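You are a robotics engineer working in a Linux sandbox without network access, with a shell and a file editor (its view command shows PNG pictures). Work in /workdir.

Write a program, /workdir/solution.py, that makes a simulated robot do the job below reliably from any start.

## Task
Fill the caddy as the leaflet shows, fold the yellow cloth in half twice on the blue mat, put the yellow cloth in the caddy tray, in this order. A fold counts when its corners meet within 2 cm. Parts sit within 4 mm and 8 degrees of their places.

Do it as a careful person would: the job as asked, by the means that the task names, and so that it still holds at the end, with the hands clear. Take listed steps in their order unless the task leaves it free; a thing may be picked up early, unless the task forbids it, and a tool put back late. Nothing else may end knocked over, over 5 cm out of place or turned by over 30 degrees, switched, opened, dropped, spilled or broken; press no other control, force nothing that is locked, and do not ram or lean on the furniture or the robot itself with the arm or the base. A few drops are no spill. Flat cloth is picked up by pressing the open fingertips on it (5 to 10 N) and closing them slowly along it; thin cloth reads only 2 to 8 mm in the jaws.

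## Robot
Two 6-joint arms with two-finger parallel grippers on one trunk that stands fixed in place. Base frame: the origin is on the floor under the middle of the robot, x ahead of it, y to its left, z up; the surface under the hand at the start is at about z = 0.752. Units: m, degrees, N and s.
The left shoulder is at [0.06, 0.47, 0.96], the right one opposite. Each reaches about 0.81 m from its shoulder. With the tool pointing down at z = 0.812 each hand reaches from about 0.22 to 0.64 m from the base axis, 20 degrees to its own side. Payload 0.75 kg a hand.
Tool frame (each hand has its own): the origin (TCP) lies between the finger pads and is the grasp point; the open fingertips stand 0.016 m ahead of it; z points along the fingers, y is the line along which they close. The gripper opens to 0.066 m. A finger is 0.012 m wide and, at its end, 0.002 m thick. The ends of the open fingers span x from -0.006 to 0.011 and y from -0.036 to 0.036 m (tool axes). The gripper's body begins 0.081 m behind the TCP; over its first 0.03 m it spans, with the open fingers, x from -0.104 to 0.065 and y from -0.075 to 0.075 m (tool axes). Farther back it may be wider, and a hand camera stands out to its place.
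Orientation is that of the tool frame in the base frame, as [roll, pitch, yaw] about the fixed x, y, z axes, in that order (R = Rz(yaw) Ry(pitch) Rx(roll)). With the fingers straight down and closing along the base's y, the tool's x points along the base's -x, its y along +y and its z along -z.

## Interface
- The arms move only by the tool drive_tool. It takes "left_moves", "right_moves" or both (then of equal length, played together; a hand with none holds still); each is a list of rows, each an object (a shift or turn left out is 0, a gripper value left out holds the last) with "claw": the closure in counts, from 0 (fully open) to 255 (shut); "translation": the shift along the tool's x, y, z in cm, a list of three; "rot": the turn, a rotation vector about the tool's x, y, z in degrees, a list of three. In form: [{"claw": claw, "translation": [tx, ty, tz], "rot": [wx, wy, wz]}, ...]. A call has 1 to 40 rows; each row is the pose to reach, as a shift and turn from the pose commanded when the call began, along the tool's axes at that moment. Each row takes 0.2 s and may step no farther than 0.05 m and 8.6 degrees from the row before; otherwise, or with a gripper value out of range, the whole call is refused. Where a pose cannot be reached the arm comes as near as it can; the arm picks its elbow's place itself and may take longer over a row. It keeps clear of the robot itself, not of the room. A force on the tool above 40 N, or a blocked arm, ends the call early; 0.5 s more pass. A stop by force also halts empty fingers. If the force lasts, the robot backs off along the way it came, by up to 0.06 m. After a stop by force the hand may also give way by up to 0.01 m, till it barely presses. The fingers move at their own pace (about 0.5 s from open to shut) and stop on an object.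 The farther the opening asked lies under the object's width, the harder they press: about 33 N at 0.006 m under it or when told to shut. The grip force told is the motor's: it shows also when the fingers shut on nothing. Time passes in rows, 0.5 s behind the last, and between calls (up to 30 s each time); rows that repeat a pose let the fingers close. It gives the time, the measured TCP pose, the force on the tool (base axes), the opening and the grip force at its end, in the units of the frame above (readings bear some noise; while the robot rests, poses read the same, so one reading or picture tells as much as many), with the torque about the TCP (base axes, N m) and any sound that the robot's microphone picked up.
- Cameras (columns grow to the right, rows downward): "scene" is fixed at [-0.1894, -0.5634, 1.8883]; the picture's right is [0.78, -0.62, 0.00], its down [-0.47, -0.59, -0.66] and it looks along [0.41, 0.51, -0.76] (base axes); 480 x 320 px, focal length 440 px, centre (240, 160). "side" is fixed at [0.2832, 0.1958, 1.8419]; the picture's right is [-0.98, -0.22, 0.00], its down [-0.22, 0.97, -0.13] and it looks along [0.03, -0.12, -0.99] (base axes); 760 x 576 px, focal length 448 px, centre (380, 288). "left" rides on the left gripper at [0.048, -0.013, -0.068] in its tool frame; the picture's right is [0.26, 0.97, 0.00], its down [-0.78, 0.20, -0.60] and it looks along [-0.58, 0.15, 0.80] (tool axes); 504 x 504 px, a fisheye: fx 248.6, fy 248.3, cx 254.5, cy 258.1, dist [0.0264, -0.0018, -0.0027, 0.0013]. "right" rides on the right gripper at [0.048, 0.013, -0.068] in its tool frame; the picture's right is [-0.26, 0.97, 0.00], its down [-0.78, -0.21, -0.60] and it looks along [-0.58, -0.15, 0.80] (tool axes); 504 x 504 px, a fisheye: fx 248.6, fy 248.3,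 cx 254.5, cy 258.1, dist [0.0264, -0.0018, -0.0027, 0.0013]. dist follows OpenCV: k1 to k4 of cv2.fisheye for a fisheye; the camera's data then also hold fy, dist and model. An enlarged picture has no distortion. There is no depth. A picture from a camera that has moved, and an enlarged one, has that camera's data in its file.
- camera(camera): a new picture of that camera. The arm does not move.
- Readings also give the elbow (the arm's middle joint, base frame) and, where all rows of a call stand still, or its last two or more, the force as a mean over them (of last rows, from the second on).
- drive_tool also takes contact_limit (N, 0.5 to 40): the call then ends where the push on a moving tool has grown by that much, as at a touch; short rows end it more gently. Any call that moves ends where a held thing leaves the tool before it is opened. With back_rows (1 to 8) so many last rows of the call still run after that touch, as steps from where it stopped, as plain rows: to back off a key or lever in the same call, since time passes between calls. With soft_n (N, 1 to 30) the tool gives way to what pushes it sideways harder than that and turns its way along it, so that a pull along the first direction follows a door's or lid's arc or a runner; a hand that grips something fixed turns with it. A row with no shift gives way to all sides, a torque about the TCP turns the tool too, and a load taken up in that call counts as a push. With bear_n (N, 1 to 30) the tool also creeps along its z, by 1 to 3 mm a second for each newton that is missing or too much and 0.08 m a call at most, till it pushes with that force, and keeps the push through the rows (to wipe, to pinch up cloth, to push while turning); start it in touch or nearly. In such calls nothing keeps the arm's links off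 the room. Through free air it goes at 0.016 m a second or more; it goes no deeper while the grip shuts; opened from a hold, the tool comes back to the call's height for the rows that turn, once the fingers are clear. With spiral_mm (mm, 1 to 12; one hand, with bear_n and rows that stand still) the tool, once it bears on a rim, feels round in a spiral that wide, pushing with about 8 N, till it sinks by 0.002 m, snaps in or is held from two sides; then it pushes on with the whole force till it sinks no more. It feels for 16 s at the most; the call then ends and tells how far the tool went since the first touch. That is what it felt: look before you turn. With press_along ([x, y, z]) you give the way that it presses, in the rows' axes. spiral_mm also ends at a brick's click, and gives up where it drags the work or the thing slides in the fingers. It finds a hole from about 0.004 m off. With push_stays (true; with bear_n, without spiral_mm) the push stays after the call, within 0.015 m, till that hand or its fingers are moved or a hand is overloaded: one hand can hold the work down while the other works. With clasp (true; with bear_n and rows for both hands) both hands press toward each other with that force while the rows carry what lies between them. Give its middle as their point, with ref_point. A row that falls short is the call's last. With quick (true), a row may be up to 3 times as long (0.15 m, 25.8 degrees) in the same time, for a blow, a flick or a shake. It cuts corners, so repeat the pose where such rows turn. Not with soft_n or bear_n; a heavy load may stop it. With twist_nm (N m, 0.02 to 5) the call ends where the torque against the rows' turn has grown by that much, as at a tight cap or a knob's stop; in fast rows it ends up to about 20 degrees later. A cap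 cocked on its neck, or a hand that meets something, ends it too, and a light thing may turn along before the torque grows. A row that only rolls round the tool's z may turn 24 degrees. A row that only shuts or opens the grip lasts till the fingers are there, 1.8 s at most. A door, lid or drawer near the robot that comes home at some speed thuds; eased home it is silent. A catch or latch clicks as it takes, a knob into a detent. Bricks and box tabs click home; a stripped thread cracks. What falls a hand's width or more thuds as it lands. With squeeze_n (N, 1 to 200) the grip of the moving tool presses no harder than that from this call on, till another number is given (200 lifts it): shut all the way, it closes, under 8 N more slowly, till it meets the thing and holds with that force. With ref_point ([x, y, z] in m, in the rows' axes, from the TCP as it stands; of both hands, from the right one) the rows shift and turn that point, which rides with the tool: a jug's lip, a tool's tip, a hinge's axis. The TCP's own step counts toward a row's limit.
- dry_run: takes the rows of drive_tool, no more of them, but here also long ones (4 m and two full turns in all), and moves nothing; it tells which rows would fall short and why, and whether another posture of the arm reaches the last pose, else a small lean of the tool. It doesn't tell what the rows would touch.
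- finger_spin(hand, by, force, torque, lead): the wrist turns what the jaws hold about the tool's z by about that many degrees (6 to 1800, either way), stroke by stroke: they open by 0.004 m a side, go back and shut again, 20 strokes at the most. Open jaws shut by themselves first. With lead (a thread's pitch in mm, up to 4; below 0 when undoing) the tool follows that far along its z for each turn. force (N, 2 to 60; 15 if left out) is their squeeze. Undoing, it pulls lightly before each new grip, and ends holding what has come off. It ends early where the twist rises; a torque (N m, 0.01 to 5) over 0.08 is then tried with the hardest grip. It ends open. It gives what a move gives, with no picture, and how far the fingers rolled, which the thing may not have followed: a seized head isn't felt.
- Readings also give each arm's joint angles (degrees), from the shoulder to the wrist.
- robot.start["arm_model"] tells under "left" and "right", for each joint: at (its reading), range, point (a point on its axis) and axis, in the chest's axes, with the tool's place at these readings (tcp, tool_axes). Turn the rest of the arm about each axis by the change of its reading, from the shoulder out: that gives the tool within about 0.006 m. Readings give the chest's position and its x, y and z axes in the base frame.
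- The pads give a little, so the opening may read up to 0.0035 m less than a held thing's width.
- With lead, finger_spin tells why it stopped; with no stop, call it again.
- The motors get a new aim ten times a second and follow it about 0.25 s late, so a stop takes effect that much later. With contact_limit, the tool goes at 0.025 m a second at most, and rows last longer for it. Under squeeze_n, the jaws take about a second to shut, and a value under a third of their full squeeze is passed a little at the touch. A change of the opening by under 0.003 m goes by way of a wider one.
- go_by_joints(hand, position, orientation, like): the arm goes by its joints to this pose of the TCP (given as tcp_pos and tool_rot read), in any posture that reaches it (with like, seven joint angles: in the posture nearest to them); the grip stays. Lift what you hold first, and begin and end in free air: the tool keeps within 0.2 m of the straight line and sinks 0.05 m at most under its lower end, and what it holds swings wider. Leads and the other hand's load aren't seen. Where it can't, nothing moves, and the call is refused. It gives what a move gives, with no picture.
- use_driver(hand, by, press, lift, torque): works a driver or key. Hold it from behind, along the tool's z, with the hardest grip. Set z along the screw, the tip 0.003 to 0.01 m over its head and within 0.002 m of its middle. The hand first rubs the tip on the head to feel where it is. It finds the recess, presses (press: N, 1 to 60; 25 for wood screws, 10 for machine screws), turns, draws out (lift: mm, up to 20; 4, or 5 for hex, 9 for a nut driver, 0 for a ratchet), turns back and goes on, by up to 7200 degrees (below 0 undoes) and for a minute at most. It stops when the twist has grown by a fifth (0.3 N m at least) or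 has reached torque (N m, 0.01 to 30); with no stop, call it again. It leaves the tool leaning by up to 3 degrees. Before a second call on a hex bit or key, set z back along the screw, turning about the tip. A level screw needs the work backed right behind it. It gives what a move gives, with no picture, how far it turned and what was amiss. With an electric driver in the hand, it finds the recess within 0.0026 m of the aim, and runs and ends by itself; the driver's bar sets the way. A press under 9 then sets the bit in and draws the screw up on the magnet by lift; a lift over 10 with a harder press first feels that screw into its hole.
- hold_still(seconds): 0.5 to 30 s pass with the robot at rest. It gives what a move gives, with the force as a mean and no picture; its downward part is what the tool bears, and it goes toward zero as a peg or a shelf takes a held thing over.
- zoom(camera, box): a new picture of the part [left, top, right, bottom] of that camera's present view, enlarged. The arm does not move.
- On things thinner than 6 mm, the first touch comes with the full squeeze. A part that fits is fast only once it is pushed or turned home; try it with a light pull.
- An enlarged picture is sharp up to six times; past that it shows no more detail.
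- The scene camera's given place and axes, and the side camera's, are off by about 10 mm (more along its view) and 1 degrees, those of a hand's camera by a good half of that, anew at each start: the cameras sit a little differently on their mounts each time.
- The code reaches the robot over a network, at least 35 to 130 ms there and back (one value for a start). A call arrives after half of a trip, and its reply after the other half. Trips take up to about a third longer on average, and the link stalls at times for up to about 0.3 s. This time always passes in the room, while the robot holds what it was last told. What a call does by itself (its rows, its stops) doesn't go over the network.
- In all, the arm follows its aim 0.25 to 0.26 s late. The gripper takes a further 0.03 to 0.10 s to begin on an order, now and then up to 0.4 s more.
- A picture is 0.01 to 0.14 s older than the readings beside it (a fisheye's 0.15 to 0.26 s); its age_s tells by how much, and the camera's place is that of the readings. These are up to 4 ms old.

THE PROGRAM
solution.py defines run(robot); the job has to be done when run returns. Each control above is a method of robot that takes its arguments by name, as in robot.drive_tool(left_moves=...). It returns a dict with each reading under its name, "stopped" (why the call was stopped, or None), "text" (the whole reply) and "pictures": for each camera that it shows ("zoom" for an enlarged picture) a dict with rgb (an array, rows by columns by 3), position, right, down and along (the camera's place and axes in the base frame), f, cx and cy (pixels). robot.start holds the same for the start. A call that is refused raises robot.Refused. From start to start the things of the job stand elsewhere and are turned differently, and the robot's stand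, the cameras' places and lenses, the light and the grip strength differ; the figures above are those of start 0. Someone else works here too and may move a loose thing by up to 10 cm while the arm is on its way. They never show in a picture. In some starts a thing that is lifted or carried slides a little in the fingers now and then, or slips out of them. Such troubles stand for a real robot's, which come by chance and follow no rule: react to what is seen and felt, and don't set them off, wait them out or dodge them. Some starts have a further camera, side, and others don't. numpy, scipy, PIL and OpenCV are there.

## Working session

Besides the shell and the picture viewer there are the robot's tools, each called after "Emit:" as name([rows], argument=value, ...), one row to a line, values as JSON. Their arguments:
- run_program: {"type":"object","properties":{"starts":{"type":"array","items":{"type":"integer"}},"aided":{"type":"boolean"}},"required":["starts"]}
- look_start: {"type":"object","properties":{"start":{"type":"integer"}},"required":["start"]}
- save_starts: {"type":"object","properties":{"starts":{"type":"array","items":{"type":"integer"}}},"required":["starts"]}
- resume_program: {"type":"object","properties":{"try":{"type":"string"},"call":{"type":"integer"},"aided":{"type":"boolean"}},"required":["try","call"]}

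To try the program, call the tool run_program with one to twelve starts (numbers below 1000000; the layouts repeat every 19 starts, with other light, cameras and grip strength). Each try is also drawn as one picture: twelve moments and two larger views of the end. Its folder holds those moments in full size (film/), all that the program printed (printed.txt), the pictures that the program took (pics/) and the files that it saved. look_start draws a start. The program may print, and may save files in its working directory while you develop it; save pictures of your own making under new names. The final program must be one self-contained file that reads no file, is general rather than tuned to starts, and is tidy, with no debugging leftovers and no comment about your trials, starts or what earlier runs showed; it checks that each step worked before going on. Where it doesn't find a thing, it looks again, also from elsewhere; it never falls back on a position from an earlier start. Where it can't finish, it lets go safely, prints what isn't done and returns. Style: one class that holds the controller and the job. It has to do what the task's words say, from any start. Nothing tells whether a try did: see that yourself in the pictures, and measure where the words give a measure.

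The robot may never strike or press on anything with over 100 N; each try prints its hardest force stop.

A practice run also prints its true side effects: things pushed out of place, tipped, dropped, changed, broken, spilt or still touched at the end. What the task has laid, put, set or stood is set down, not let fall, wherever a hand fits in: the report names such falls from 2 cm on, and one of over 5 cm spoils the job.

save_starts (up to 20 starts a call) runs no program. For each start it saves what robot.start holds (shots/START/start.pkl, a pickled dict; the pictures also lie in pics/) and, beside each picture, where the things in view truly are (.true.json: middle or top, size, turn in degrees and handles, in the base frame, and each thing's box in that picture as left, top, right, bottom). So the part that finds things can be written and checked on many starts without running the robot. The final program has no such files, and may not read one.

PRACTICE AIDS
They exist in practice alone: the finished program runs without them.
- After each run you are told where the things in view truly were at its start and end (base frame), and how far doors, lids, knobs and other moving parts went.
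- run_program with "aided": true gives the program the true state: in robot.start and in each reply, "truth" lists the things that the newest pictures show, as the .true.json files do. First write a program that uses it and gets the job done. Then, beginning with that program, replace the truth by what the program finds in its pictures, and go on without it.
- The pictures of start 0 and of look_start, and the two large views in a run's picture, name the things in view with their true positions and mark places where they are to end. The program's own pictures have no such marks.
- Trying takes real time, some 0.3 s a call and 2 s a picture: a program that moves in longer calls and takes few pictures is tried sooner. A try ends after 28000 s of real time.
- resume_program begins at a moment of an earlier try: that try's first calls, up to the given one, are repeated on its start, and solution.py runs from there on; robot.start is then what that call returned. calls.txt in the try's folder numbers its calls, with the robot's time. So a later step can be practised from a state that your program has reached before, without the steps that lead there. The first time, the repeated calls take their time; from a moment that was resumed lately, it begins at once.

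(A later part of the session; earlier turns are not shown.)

```bash
cd /workdir; ls src dev; wc -l src/*.py
```

```text
dev:
a1.py
a10.py
a11.py
a12.py
a13.py
a14.py
a15.py
a16.py
a2.py
a3.py
a4.py
a5.py
a6.py
a7.py
a8.py
a9.py
build.sh
cl.py
cl2.py
cl3.py
core0.py
dbg.py
e1.py
e10.py
e11.py
e12.py
e13.py
e14.py
e15.py
e16.py
e17.py
e18.py
e19.py
e2.py
e20.py
e21.py
e22.py
e3.py
e4.py
e5.py
e6.py
e7.py
e8.py
e9.py
geo.py
kin.py
lib.py
mont.py
o.sh
t.py
v.py

src:
a_head.py
b_geo.py
c_shapes.py
d_arm.py
e_setup.py
f_cloth.py
g_items.py
   35 src/a_head.py
  159 src/b_geo.py
  289 src/c_shapes.py
  327 src/d_arm.py
   50 src/e_setup.py
   76 src/f_cloth.py
  323 src/g_items.py
 1259 total
```

```bash
cd /workdir; cat src/a_head.py src/b_geo.py
```

```text
"""Fill the cleaning caddy, fold the yellow cloth twice on the mat and put it in the tray.

All positions are in the mat's frame: the origin lies under the middle of the mat, x points away
from the robot, y to its left and z is the height above the floor. The hand cameras see the mat's
edges, and from them each arm learns how its true pose differs from its readings.
"""
from types import SimpleNamespace

import cv2
import numpy as np
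from scipy import ndimage
from scipy.optimize import least_squares
from scipy.spatial.transform import Rotation

HANDS = ("left", "right")
SIDE = {"left": 1, "right": -1}
JOINTS = [0, 1, 3, 4, 5, 6]
UP = np.array([0.0, 0.0, 1.0])

TABLE_TOP, MAT_TOP, MAT_HALF, MAT_ROUND = 0.750, 0.752, 0.184, 0.0155
FULL_GAP, TIP_AHEAD, TIP_CORNER = 0.066, 0.016, 0.0058
WRIST_BEHIND, WRIST_REACH, ARM_LENGTH, ELBOW_OFFSET = 0.2, 0.575, 0.606, 0.197

# The middle of a hand camera's free view, in the tool's axes.
SIGHT = np.array([-0.2, 0.0, 1.0])

# Stiffness of each joint in N m per radian, and half the band in which it sticks.
STIFFNESS = np.array([43, 265, 227, 10.4, 37, 10.4])
FRICTION = np.radians([0.22, 0.62, 0.38, 0.10, 0.08, 0.22])

# Prior of an arm's pose error: joint zeros, base shift and tilt, tool shift and tilt, outward shift.
ERROR_MEAN = np.r_[np.zeros(8), -0.002, np.zeros(4), -0.002, 0, 0, -0.0023]
ERROR_SPREAD = np.r_[np.radians([3, 0.3, 0.7, 2.2, 1.3, 2.2]), 0.025, 0.025, 0.003, np.radians([0.3, 0.3]),
                     0.002, 0.002, 0.0012, np.radians([0.4, 0.4]), 0.0008]


def rot(vector):
    return cv2.Rodrigues(np.asarray(vector, float))[0]


def turn_of(matrix):
    return Rotation.from_matrix(matrix).as_rotvec()


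def unit(vector):
    return vector / (np.linalg.norm(vector, axis=-1, keepdims=True) + 1e-12)


def heading(vector):
    return np.degrees(np.arctan2(vector[1], vector[0]))


def along(degrees):
    return np.array([np.cos(np.radians(degrees)), np.sin(np.radians(degrees))])


def wrap(degrees, period=360):
    return (degrees + period / 2) % period - period / 2


def at(xy, z):
    return np.array([xy[0], xy[1], z])


def frame(yaw=0.0, tilt=0.0, toward=None):
    """Tool axes: fingers down, the camera looking along yaw, then leaned towards a heading."""
    lean = np.radians(tilt) * at(along((yaw if toward is None else toward) - 90), 0)
    return rot(lean) @ rot(UP * np.radians(yaw)) @ np.diag([-1.0, 1.0, -1.0])


def claw(gap):
    return int(round(255 * np.clip(1 - gap / FULL_GAP, 0, 1)))


def box_distance(xy, half, radius):
    """Signed distance from the outline of a rectangle with rounded corners."""
    q = np.abs(xy) - (np.asarray(half) - radius)
    return np.linalg.norm(np.maximum(q, 0), axis=-1) + np.minimum(q.max(-1), 0) - radius


def lens(picture, angle):
    k = picture["dist"]
    return 1 + k[0] * angle ** 2 + k[1] * angle ** 4 + k[2] * angle ** 6 + k[3] * angle ** 8


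def project(picture, points):
    """Pixel indices (column, row) of points."""
    x, y, z = np.moveaxis((np.asarray(points) - picture["eye"]) @ picture["axes"], -1, 0)
    if picture.get("model") == "fisheye":
        radius = np.hypot(x, y) + 1e-12
        angle = np.arctan2(radius, z)
        bounded = np.minimum(angle, 1.4)
        scale = angle * lens(picture, bounded) / radius
    else:
        scale = 1 / np.maximum(z, 1e-3)
    return np.stack([picture["f"] * x * scale + picture["cx"],
                     picture.get("fy", picture["f"]) * y * scale + picture["cy"]], -1) - 0.5


def rays(picture, pixels):
    """Unit directions through pixel indices."""
    pixels = np.asarray(pixels, float) + 0.5
    x = (pixels[..., 0] - picture["cx"]) / picture["f"]
    y = (pixels[..., 1] - picture["cy"]) / picture.get("fy", picture["f"])
    radius = np.hypot(x, y) + 1e-12
    angle = np.arctan(radius)
    if picture.get("model") == "fisheye":
        for _ in range(5):
            angle = radius / lens(picture, angle)
    sine = np.sin(angle) / radius
    return np.stack([x * sine, y * sine, np.cos(angle)], -1) @ picture["axes"].T


def on_plane(picture, pixels, z):
    """Where the rays through pixels meet a level plane."""
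    way = rays(picture, pixels)
    return picture["eye"][:2] + way[..., :2] * (z - picture["eye"][2]) / np.minimum(way[..., 2:], -0.02)


def sample(image, pixels):
    """Bilinear samples of an image, zero outside of it."""
    flat = np.asarray(pixels, np.float32).reshape(-1, 2)
    padded = np.resize(flat, (-(-len(flat) // 1024), 1024, 2))
    values = cv2.remap(image, padded, None, cv2.INTER_LINEAR)
    return values.reshape(-1, *image.shape[2:])[:len(flat)].reshape(*pixels.shape[:-1], *image.shape[2:])


def blobs(mask, least):
    """The connected parts of a mask that have some size, the largest first."""
    _, labels, stats, _ = cv2.connectedComponentsWithStats(mask.astype(np.uint8))
    return [labels == k for k in 1 + np.argsort(-stats[1:, 4]) if stats[k, 4] >= least]


def opened(mask, size=3):
    return cv2.morphologyEx(mask.astype(np.uint8), cv2.MORPH_OPEN, np.ones((size, size), np.uint8)) > 0


def outline(mask):
    """Boundary pixels of a mask and the outward normals there."""
    found = cv2.findContours(mask.astype(np.uint8), cv2.RETR_LIST, cv2.CHAIN_APPROX_NONE)[0]
    if not found:
        return np.zeros((0, 2)), np.zeros((0, 2))
    pixels = np.concatenate([c[:, 0] for c in found])
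    rows, columns = np.gradient(cv2.GaussianBlur(mask.astype(np.float32), (0, 0), 2))
    return pixels.astype(float), -unit(np.stack([columns, rows], -1)[pixels[:, 1], pixels[:, 0]])


def mat_mask(image):
    """The blue mat: the largest blue patch and all others of the same tint."""
    total = image.sum(2) + 10
    parts = blobs(opened(((image[..., 2] - image[..., 0]) / total > 0.15) & (total > 80)), 150)
    tints = [unit(np.median(image[part], 0)) for part in parts]
    return sum((p for p, t in zip(parts, tints) if np.abs(t - tints[0]).max() < 0.045),
               np.zeros(total.shape)) > 0


def mat_edge(image):
    """Sub-pixel points where the mat borders on the bare table."""
    mask = mat_mask(image)
    if not mask.any():
        return np.zeros((0, 2))
    pixels, normals = outline(mask)
    steps = np.arange(-4, 5.01, 0.5)
    colours = sample(image, pixels[:, None] + steps[:, None] * normals[:, None])
    inner, outer = colours[:, 0], colours[:, -1]
    good = ((outer[:, 0] - outer[:, 2] > 0.02 * outer.sum(1)) & (outer[:, 0] > 1.5 * inner[:, 0])
            & (outer[:, 2] > 0.5 * outer[:, 0])
            & (np.abs(unit(inner) - unit(np.median(image[mask], 0))).max(1) < 0.06))
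    blue = (colours[..., 2] - colours[..., 0])[good]
    share = np.clip((blue - blue[:, -1:]) / (blue[:, :1] - blue[:, -1:] + 1e-6), 0, 1)
    return pixels[good] + (steps[0] + (share[:, 1:] + share[:, :-1]).sum(1) / 4)[:, None] * normals[good]



def cloth_mask(image):
    red, green, blue = np.moveaxis(image, -1, 0)
    return opened((blue < 0.58 * green) & (green > 0.68 * red) & (green < 1.1 * red) & (green > 22))


def cloth_outline(picture, z=MAT_TOP + 0.002):
    """Where the cloth's outline in a picture lies, taken to be at one height."""
    parts = blobs(cloth_mask(picture["image"]), 200)
    return on_plane(picture, outline(sum(parts, np.zeros(picture["rgb"].shape[:2])))[0], z)


def on_cloth(picture, xy, z=MAT_TOP + 0.002):
    """Whether a picture shows cloth at each of some points."""
    points = np.concatenate([xy, np.full((*xy.shape[:-1], 1), z)], -1)
    return sample(cloth_mask(picture["image"]).astype(np.float32), project(picture, points)) > 0.5


def disc(radius, step=0.001):
    grid = np.stack(np.meshgrid(*[np.arange(-radius, radius + step / 2, step)] * 2), -1).reshape(-1, 2)
    return grid[np.linalg.norm(grid, axis=1) <= radius]
```

```bash
cd /workdir; cat src/d_arm.py src/e_setup.py src/f_cloth.py
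```

```text
class CaddyJob:
    """The controller of the two arms and the job that it does with them."""

    def __init__(self, robot):
        self.robot = robot
        self.now = robot.start
        self.to_mat = (np.eye(3), np.zeros(3))
        self.arm = {hand: self.new_arm(hand) for hand in HANDS}
        self.seen, self.placed, self.caddy, self.grasp = {}, [], None, None
        self.heap = np.zeros((0, 3))
        self.take(robot.start)

    # Arm model

    def new_arm(self, hand):
        model, chest = self.now["arm_model"][hand], np.array(self.now["chest position"])
        position, axes = self.reading(hand)
        camera = self.now["pictures"][hand]
        eye = axes.T @ (camera["position"] - position)
        angles = np.radians(model["at"])[JOINTS]
        return SimpleNamespace(
            zero=angles, axes=unit(np.array(model["axis"])[JOINTS]),
            points=np.array(model["point"])[JOINTS] + chest, tcp=np.array(model["tcp"]) + chest,
            frame=Rotation.from_matrix(np.transpose(model["tool_axes"])).as_matrix(),
            limits=np.radians(model["range"])[JOINTS], q=angles, slack=np.zeros(6),
            error=ERROR_MEAN.copy(), doubt=np.diag(ERROR_SPREAD ** 2),
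            gain=np.float32(1), eye_read=eye, eye=eye, eye_axes=axes.T @ self.camera_axes(camera))

    @staticmethod
    def camera_axes(picture):
        return Rotation.from_matrix(np.stack([picture[k] for k in ("right", "down", "along")], 1)).as_matrix()

    def reading(self, hand):
        axes = Rotation.from_euler("xyz", self.now[hand + "_tool_rot"], degrees=True).as_matrix()
        return np.array(self.now[hand + "_tcp_pos"]), axes

    def forward(self, hand, q):
        """Tool position, axes and Jacobian in the base frame, as the motors would read them."""
        arm = self.arm[hand]
        turn, shift = np.eye(3), np.zeros(3)
        axes, points = np.zeros((6, 3)), np.zeros((6, 3))
        for k in range(6):
            axes[k], points[k] = turn @ arm.axes[k], turn @ arm.points[k] + shift
            step = rot(axes[k] * (q[k] - arm.zero[k]))
            turn, shift = step @ turn, step @ (shift - points[k]) + points[k]
        position = turn @ arm.tcp + shift
        return position, turn @ arm.frame, np.r_[np.cross(axes, position - points).T, axes.T]

    def expected(self, hand, q):
        """Pose without errors in the mat's frame, its Jacobian, and how the error terms move it."""
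        position, axes, jacobian = self.forward(hand, q)
        turn, shift = self.to_mat
        lever, axes, none = turn @ (position - self.arm[hand].points[1]), turn @ axes, np.zeros((3, 3))
        jacobian = np.r_[turn @ jacobian[:3], turn @ jacobian[3:]]
        terms = np.c_[jacobian, np.r_[np.eye(3), none], np.r_[np.cross(np.eye(3), lever).T, np.eye(3)][:, :2],
                      np.r_[axes, none], np.r_[none, axes][:, :2],
                      np.r_[unit((lever - WRIST_BEHIND * axes[:, 2])[:2]), np.zeros(4)]]
        return turn @ position + shift, axes, jacobian, terms

    def true_pose(self, hand, q):
        position, axes, jacobian, terms = self.expected(hand, q)
        twist = terms @ self.arm[hand].error
        return position + twist[:3], rot(twist[3:]) @ axes, jacobian

    def pose(self, hand):
        """Best knowledge of where the tool truly is."""
        return self.true_pose(hand, self.arm[hand].q)[:2]

    @staticmethod
    def solve(model, position, axes, q):
        """Joint angles at which a model takes a pose, and by how much it misses."""
        for _ in range(25):
            here, held, jacobian = model(q)
            miss = np.r_[position - here, turn_of(axes @ held.T)]
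            if np.abs(miss).max() < 3e-5:
                break
            q = q + np.clip(np.linalg.solve(jacobian.T @ jacobian + 1e-5 * np.eye(6), jacobian.T @ miss), -0.4, 0.4)
        return q, np.abs(miss).max()

    def shoulder(self, hand):
        return self.to_mat[0] @ self.arm[hand].points[1] + self.to_mat[1] + self.arm[hand].error[6:9]

    def outward(self, hand, point):
        """Heading from the shoulder to a point."""
        return heading(point[:2] - self.shoulder(hand)[:2])

    def lean(self, hand, point, toward=None, most=60):
        """The least tilt towards a heading with which the tool reaches a point, or None."""
        toward = self.outward(hand, point) if toward is None else toward
        for tilt in range(0, most + 1):
            if np.linalg.norm(point - WRIST_BEHIND * frame(toward, tilt)[:, 2] - self.shoulder(hand)) < WRIST_REACH:
                return tilt
        return None

    def note(self, hand, position, axes, guess):
        """Follow a new reading of the tool's pose."""
        self.arm[hand].q = self.solve(lambda q: self.forward(hand, q), position, axes, guess)[0]

    def take(self, reply):
        self.now = reply
        for hand in HANDS:
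            self.note(hand, *self.reading(hand), np.radians(reply[hand + "_joint angles"])[JOINTS])

    def gap(self, hand):
        return self.now[hand + "_finger_gap"]

    # Motion

    def aim(self, hand, q, slack):
        """The pose to command so that the joints come to rest at q against sag and friction."""
        position, axes, _ = self.forward(hand, q)
        stretch = np.linalg.norm((position - 0.12 * axes[:, 2] - self.arm[hand].points[1])[:2]) - 0.45
        sag = np.radians([0, -1.1 - 3.5 * stretch, -0.3, 0, -0.2, 0])
        return self.forward(hand, q + sag + slack)[:2]

    def joint_path(self, hand, poses, q=None):
        """Joint angles for each of a row of true poses."""
        arm = self.arm[hand]
        path = [arm.q if q is None else q]
        for position, axes in poses:
            q, miss = self.solve(lambda angles: self.true_pose(hand, angles), position, axes, path[-1])
            if miss > 0.002 or (q < arm.limits[:, 0] + 0.02).any() or (q > arm.limits[:, 1] - 0.02).any():
                raise RuntimeError(f"the {hand} hand cannot reach {np.round(position, 3)}")
            path.append(q)
        return path[1:]

    def spaced(self, paths, pace):
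        """Poses along straight lines through the hands' way points, one per row, eased at the ends."""
        points = {hand: [self.pose(hand)] + list(path) for hand, path in paths.items()}
        costs = np.max([[max(np.linalg.norm(b[0] - a[0]) / pace,
                             np.degrees(np.linalg.norm(turn_of(b[1] @ a[1].T))) / min(6.5, 220 * pace), 1e-6)
                         for a, b in zip(path, path[1:])] for path in points.values()], 0)
        weights = np.ones(int(costs.sum()) + 2)
        weights[[0, -1]] = 0.5
        marks = np.interp(np.cumsum(weights) / weights.sum() * costs.sum(), np.r_[0, np.cumsum(costs)],
                          np.arange(len(costs) + 1))
        result = {hand: [] for hand in paths}
        for hand, path in points.items():
            for mark in marks:
                k = min(int(mark), len(costs) - 1)
                (a, first), (b, second), share = path[k], path[k + 1], mark - k
                result[hand].append((a + share * (b - a), rot(share * turn_of(second @ first.T)) @ first))
        return result

    def drive(self, paths, gaps=None, pushes=None, **options):
        """One call through rows of joint angles, openings and downward pushes; tells if it ran to its end."""
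        plans, moves = {}, {}
        for hand, path in paths.items():
            arm = self.arm[hand]
            origin, axes = self.aim(hand, arm.q, arm.slack)
            slack, rows = np.clip(arm.slack, -FRICTION, FRICTION), []
            for k, (before, q) in enumerate(zip([arm.q] + path, path)):
                slack = np.clip(slack + 8 * (q - before), -FRICTION, FRICTION)
                load = 0 if pushes is None else -pushes[k] * self.forward(hand, q)[2][2] / STIFFNESS
                position, turned = self.aim(hand, q, slack + load)
                rows.append({"translation": (100 * axes.T @ (position - origin)).tolist(),
                             "rot": np.degrees(turn_of(axes.T @ turned)).tolist()})
                if gaps is not None:
                    rows[-1]["claw"] = claw(gaps[k])
            plans[hand], moves[hand + "_moves"] = (arm.q, path[-1], slack + load), rows
        self.take(self.robot.drive_tool(**moves, **options))
        for hand, (before, goal, slack) in plans.items():
            arm = self.arm[hand]
            sliding = np.abs(arm.q - before) > np.radians(0.15)
            if self.now["stopped"]:
                arm.slack = np.clip(slack, -FRICTION, FRICTION)
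            elif pushes is not None:
                arm.slack = goal + slack - arm.q
            else:
                arm.slack = np.where(sliding, slack, np.clip(goal + slack - arm.q, -FRICTION, FRICTION))
        return not self.now["stopped"]

    def play(self, paths, rest=0, gap=None, **options):
        """Drive through joint paths of any length, then rest for some rows."""
        paths = {hand: path + path[-1:] * rest for hand, path in paths.items()}
        return all(self.drive({hand: path[first:first + 40] for hand, path in paths.items()},
                              None if gap is None else [gap] * 40, **options)
                   for first in range(0, len(next(iter(paths.values()))), 40))

    def follow(self, paths, pace=0.035, **options):
        """Move one or both hands straight through way points; pace is the length of a row."""
        return self.play({hand: self.joint_path(hand, poses) for hand, poses in self.spaced(paths, pace).items()},
                         **options)

    def posture(self, hand, position, axes):
        """Joint angles for a pose with the forearm unrolled, the wrist bent up or down as needed."""
        wrist = position - WRIST_BEHIND * axes[:, 2] - self.shoulder(hand)
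        span = min(np.linalg.norm(wrist), 0.6)
        rise, bend = np.arcsin(wrist[2] / np.linalg.norm(wrist)), np.arccos(span / ARM_LENGTH)
        pitch = np.arctan2(axes[2, 2], axes[:2, 2] @ unit(wrist[:2]))
        guess = np.array([np.radians(heading(wrist)) * self.arm[hand].axes[0, 2],
                          np.pi / 2 - ELBOW_OFFSET - rise - bend, 2 * bend + ELBOW_OFFSET, 0, rise - bend - pitch, 0])
        return self.joint_path(hand, [(position, axes)], guess)[0]

    def swing(self, goals, pace=0.035, **options):
        """Move hands to poses joint by joint, which takes a wrist safely through its straight posture."""
        ends = {hand: (self.arm[hand].q, self.posture(hand, *goal)) for hand, goal in goals.items()}
        rows = 0
        for hand, (first, last) in ends.items():
            for q in np.linspace(first, last, 5):
                twist = self.forward(hand, q)[2] @ (last - first)
                rows = max(rows, np.linalg.norm(twist[:3]) / pace, np.degrees(np.linalg.norm(twist[3:])) / 6.5)
        weights = np.r_[0.5, np.ones(int(rows)), 0.5]
        return self.play({hand: [first + share * (last - first) for share in np.cumsum(weights) / weights.sum()]
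                          for hand, (first, last) in ends.items()}, **options)

    def move(self, hand, position, axes=None, **options):
        return self.follow({hand: [(position, self.pose(hand)[1] if axes is None else axes)]}, **options)

    def settle(self, goals, within=0.001, tries=3):
        """Correct what friction has left between the hands and their goals."""
        for _ in range(tries):
            off = {hand: [goal] for hand, goal in goals.items()
                   if np.linalg.norm(self.pose(hand)[0] - goal[0]) > within
                   or np.linalg.norm(turn_of(self.pose(hand)[1] @ goal[1].T)) > 10 * within}
            if not off:
                return
            self.follow(off, pace=0.01, rest=1)

    def jaws(self, hands, gap, rows=1, **options):
        """Take the fingers to an opening over so many rows, with the arms still."""
        moves = {hand + "_moves": [{"claw": claw(g)} for g in np.linspace(self.gap(hand), gap, rows + 1)[1:]]
                 for hand in hands}
        self.take(self.robot.drive_tool(**moves, **options))

    def pressed(self, hand):
        """Allow for the way by which the command lies beyond a surface that the tool presses on."""
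        arm = self.arm[hand]
        down = np.linalg.solve(self.forward(hand, arm.q)[2], np.r_[-UP, 0, 0, 0])
        arm.slack = np.clip(0.01 * 8 * down, -FRICTION, FRICTION) + down * max(self.now[hand + "_force"][2], 0) / 900

    # Seeing

    def snap(self, camera, box=None):
        if box is None:
            picture = dict(self.robot.camera(camera=camera)["pictures"][camera])
        else:
            picture = dict(self.robot.zoom(camera=camera, box=[int(round(b)) for b in box])["pictures"]["zoom"])
        picture.update(image=cv2.GaussianBlur(picture["rgb"].astype(np.float32), (0, 0), 0.8), camera=camera,
                       eye=np.array(picture["position"]), axes=self.camera_axes(picture))
        if camera in HANDS:
            arm = self.arm[camera]
            axes = picture["axes"] @ arm.eye_axes.T
            self.note(camera, picture["eye"] - axes @ arm.eye_read, axes, arm.q)
            picture["image"] *= arm.gain
            picture.update(gap=self.gap(camera), labels=colour_labels(picture["image"]))
            self.place_eye(picture, *self.pose(camera))
        return picture

    def place_eye(self, picture, position, axes):
        arm = self.arm[picture["camera"]]
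        picture.update(eye=position + axes @ arm.eye, axes=axes @ arm.eye_axes, tool=(position, axes))

    def look(self, hand, box=None):
        """A picture from a hand whose pose has been corrected by the mat's edges in it."""
        picture = self.snap(hand, box)
        self.learn_pose(picture)
        return picture

    def learn_pose(self, picture):
        """Kalman update of an arm's pose error from the mat's edges."""
        hand, edge = picture["camera"], mat_edge(picture["image"])
        arm = self.arm[hand]
        picture["edge_fit"] = 0.0
        if len(edge) < 60:
            return
        edge = edge[::len(edge) // 250 + 1]
        position, axes, _, terms = self.expected(hand, arm.q)
        prior = terms @ arm.error
        spread = terms @ arm.doubt @ terms.T + np.diag([3e-4] * 3 + [1e-3] * 3) ** 2
        root = np.linalg.cholesky(spread)
        seen = rays(picture, edge) @ picture["axes"]

        def misfit(x):
            twist = prior + root @ x
            self.place_eye(picture, position + twist[:3], rot(twist[3:]) @ axes)
            way = seen @ picture["axes"].T
            steep = np.maximum(-way[:, 2], 0.05)
            reach = (picture["eye"][2] - MAT_TOP) / steep
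            off = box_distance(picture["eye"][:2] + way[:, :2] * reach[:, None], MAT_HALF, MAT_ROUND)
            return off / reach * np.sqrt(steep) * 250

        x, weight = np.zeros(6), np.sqrt(12 / len(edge)) / 0.15
        for scale in (30, 8, 2, 0.6):
            def residuals(y):
                off = misfit(y)
                return np.r_[weight * np.sign(off) * scale * np.sqrt(np.log1p((off / scale) ** 2)), y]
            fit = least_squares(residuals, x, method="lm", max_nfev=120)
            x = fit.x
        picture["edge_fit"] = np.mean(np.abs(misfit(x)) < 0.8)
        picture["surprise"] = np.linalg.norm(x)
        if picture["edge_fit"] < 0.6 or picture["surprise"] > 9:
            picture["edge_fit"] = 0.0
            misfit(np.zeros(6))
            return
        gain = arm.doubt @ terms.T @ np.linalg.inv(spread)
        left_over = root @ np.linalg.inv(fit.jac.T @ fit.jac) @ root.T
        arm.error = arm.error + gain @ root @ x
        arm.doubt = arm.doubt - gain @ (spread - left_over) @ gain.T

    def learn_eye(self, hand):
        """Find the hand camera's true place from the two fingertips as seen against the mat."""
        arm = self.arm[hand]
        picture = self.snap(hand, [105, 100, 405, 400])
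        image = picture["image"]
        mat = np.median(image[mat_mask(image)], 0)
        dark = opened((image[..., 2] < 0.66 * mat[2]) & (image[..., 2] - image[..., 0] < 0.45 * (mat[2] - mat[0]))
                      & (image[..., 0] < image[..., 2] + 6))
        rows, columns = np.nonzero(sum(blobs(dark, 4000), np.zeros(dark.shape)))
        way = rays(picture, np.c_[columns, rows]) @ picture["tool"][1]
        slope = way[:, :2] / way[:, 2:]
        ahead = np.array([TIP_CORNER, 0, TIP_AHEAD]) - arm.eye_read
        across = slope[:, 1] - ahead[1] / ahead[2]
        tips = []
        for side in (-1, 1):
            near = slope[(side * across > 0) & (slope[:, 0] < -0.15)]
            if not len(near):
                return False
            tips.append(near[np.argmax(near[:, 0] - side * near[:, 1])])
        depth = (self.gap(hand) + 0.0002) / (tips[1][1] - tips[0][1])
        eye = np.array([TIP_CORNER, 0, TIP_AHEAD]) - depth * np.r_[np.mean(tips, 0), 1]
        if np.linalg.norm(eye - arm.eye_read) > 0.035 or abs(tips[1][0] - tips[0][0]) > 0.04:
            return False
        arm.eye = eye
        return True

    # Getting ready

    def locate_mat(self, picture):
        """Put the origin at the middle of the mat, roughly, as a picture shows it."""
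        mask = mat_mask(picture["image"])
        if mask.sum() < 600:
            return False
        xy = on_plane(picture, outline(mask)[0], MAT_TOP)
        middle, size, angle = cv2.minAreaRect(xy.astype(np.float32))
        if min(size) < 1.4 * MAT_HALF or max(size) > 2.7 * MAT_HALF:
            return False
        turn = rot(-UP * np.radians(wrap(angle, 90)))
        self.to_mat = (turn @ self.to_mat[0], turn @ (self.to_mat[1] - at(middle, 0)))
        return True

    def park_pose(self, hand):
        return at(self.shoulder(hand)[:2] + [0.3, -0.08 * SIDE[hand]], 1.03), frame(-15 * SIDE[hand])

    def park(self, *hands):
        """Take hands up and back to their own sides."""
        self.follow({hand: [(at(self.pose(hand)[0], max(self.pose(hand)[0][2], 0.93)), self.pose(hand)[1]),
                            self.park_pose(hand)] for hand in hands})

    def get_ready(self):
        """Find the mat and calibrate both hands over it."""
        self.park(*HANDS)
        fixed = [name for name in ("side", "scene") if name in self.robot.start["pictures"]]
        if not any(self.locate_mat(self.snap(name)) for name in fixed):
            for hand in HANDS:
                self.move(hand, at(self.shoulder(hand)[:2] + [0.33, -0.33 * SIDE[hand]], 1.06), frame(), rest=2)
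                found = self.locate_mat(self.snap(hand))
                self.park(hand)
                if found:
                    break
            else:
                raise RuntimeError("the blue mat was not found")
        for hand in ("right", "left"):
            side = SIDE[hand]
            for x, y, z, yaw in ((-0.09, -0.04, 0.93, 0), (-0.06, 0, 0.91, -20), (-0.1, 0.03, 0.92, -40)):
                spot = np.array([x, y if hand == "right" else y + 0.06, z])
                self.move(hand, spot, frame(side * yaw, self.lean(hand, spot), self.outward(hand, spot)), rest=2)
                if self.learn_eye(hand):
                    break
            else:
                raise RuntimeError(f"the {hand} fingertips were not found in the hand's camera")
            image = self.look(hand)["image"]
            self.arm[hand].gain = MAT_COLOUR / np.median(image[mat_mask(image)], 0)
            if hand == "right":
                self.park(hand)


    # Handling cloth

    def tip(self, hand):
        position, axes = self.pose(hand)
        return position + TIP_AHEAD * axes[:, 2]

    def tip_pose(self, hand, point, yaw, toward=None, least=0):
        """The tool pose with the fingertips at a point, leaning no more than the reach needs."""
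        toward = self.outward(hand, point) if toward is None else toward
        for tilt in range(least, 85):
            axes = frame(yaw, tilt, toward)
            if np.linalg.norm(point - (WRIST_BEHIND + TIP_AHEAD) * axes[:, 2] - self.shoulder(hand)) < WRIST_REACH:
                return point - TIP_AHEAD * axes[:, 2], axes
        raise RuntimeError(f"the {hand} hand cannot reach {np.round(point, 3)}")

    def travel(self, hand, pose, clear=0.895, **options):
        """Go to a pose by way of a height that is clear of what stands on the table."""
        position, axes = self.pose(hand)
        way = [(at(p, clear), r) for p, r in ((position, axes), pose) if p[2] < clear - 0.005]
        if np.linalg.norm((position - pose[0])[:2]) < 0.04:
            way = []
        return self.follow({hand: way + [pose]}, **options)

    def look_at(self, hand, xy, height, yaw=None):
        """A picture of a spot on the table from an open hand, its camera at some height."""
        yaw = self.outward(hand, xy) if yaw is None else yaw
        for tilt in range(0, 60, 2):
            axes = frame(yaw, tilt, self.outward(hand, xy))
            sight = axes @ SIGHT
            position = at(xy, MAT_TOP) - sight * height / -sight[2] - axes @ self.arm[hand].eye
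            if np.linalg.norm(position - WRIST_BEHIND * axes[:, 2] - self.shoulder(hand)) < WRIST_REACH:
                break
        self.travel(hand, (position, axes), rest=2, gap=FULL_GAP)
        return self.look(hand)

    def holds(self, hand):
        return self.gap(hand) > 0.0008

    def pinch(self, hand, xy, yaw, gap=0.04, z=MAT_TOP, force=7):
        """Press the open fingertips on the cloth, close them along it and lift it a little."""
        position, axes = self.tip_pose(hand, at(xy, z), yaw, yaw)
        above = (position + 0.025 * UP, axes)
        self.travel(hand, above, gap=gap, rest=1)
        self.settle({hand: above}, 0.002)
        heights = [0.018, 0.011, 0.007, 0.004, 0.002, 0.002, 0.002]
        self.drive({hand: self.joint_path(hand, [(position + height * UP, axes) for height in heights])},
                   pushes=[0, 0, 0, 0, force / 2, force, force])
        self.jaws([hand], 0, rows=6, bear_n=force, press_along=(-axes[2]).tolist())
        self.follow({hand: [(position + 0.015 * UP, axes)]}, pace=0.008, gap=0, rest=1)
        return self.holds(hand)

    def scoop(self, hand, rim, inward, yaw=None, inside=0.024, gap=0.034, z=MAT_TOP, force=7):
        """Pin the cloth with one fingertip and slide the other under its rim; gives the yaw if it is held."""
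        middle = rim + inward * (inside - gap / 2)
        near = self.outward(hand, middle) if yaw is None else yaw
        yaw = near + wrap(heading(inward) + 90 - near, 180)
        axes = self.tip_pose(hand, at(rim + inward * inside, z), yaw, yaw + 180 * (abs(wrap(yaw - self.outward(hand, rim))) > 90))[1]
        axes = rot(np.radians(3) * at(along(heading(inward) - 90), 0)) @ axes
        position = at(middle, z) - TIP_AHEAD * axes[:, 2]
        above = (position + 0.025 * UP, axes)
        self.travel(hand, above, gap=gap, rest=1)
        self.settle({hand: above}, 0.002)
        heights = [0.018, 0.011, 0.007, 0.004, 0.001, 0.001, 0.001]
        shares = np.r_[np.linspace(0, 1, 9)[1:], 1, 1]
        poses = [(position + height * UP, axes) for height in heights]
        poses += [(position + at(inward * share * gap / 2, 0.001), axes) for share in shares]
        self.drive({hand: self.joint_path(hand, poses)}, np.r_[np.full(7, gap), gap * (1 - shares)],
                   np.r_[0, 0, 0, 0, force / 2, force + 0.3 * (np.arange(12) % 2)])
        self.follow({hand: [(self.pose(hand)[0] + 0.015 * UP, axes)]}, pace=0.008, gap=0, rest=1)
        return self.holds(hand)

    def carry(self, ways, **options):
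        """Take fingertips through way points, each a position and a yaw."""
        return self.follow({hand: [self.tip_pose(hand, np.asarray(point, float), yaw) for point, yaw in way]
                            for hand, way in ways.items()}, **options)
```

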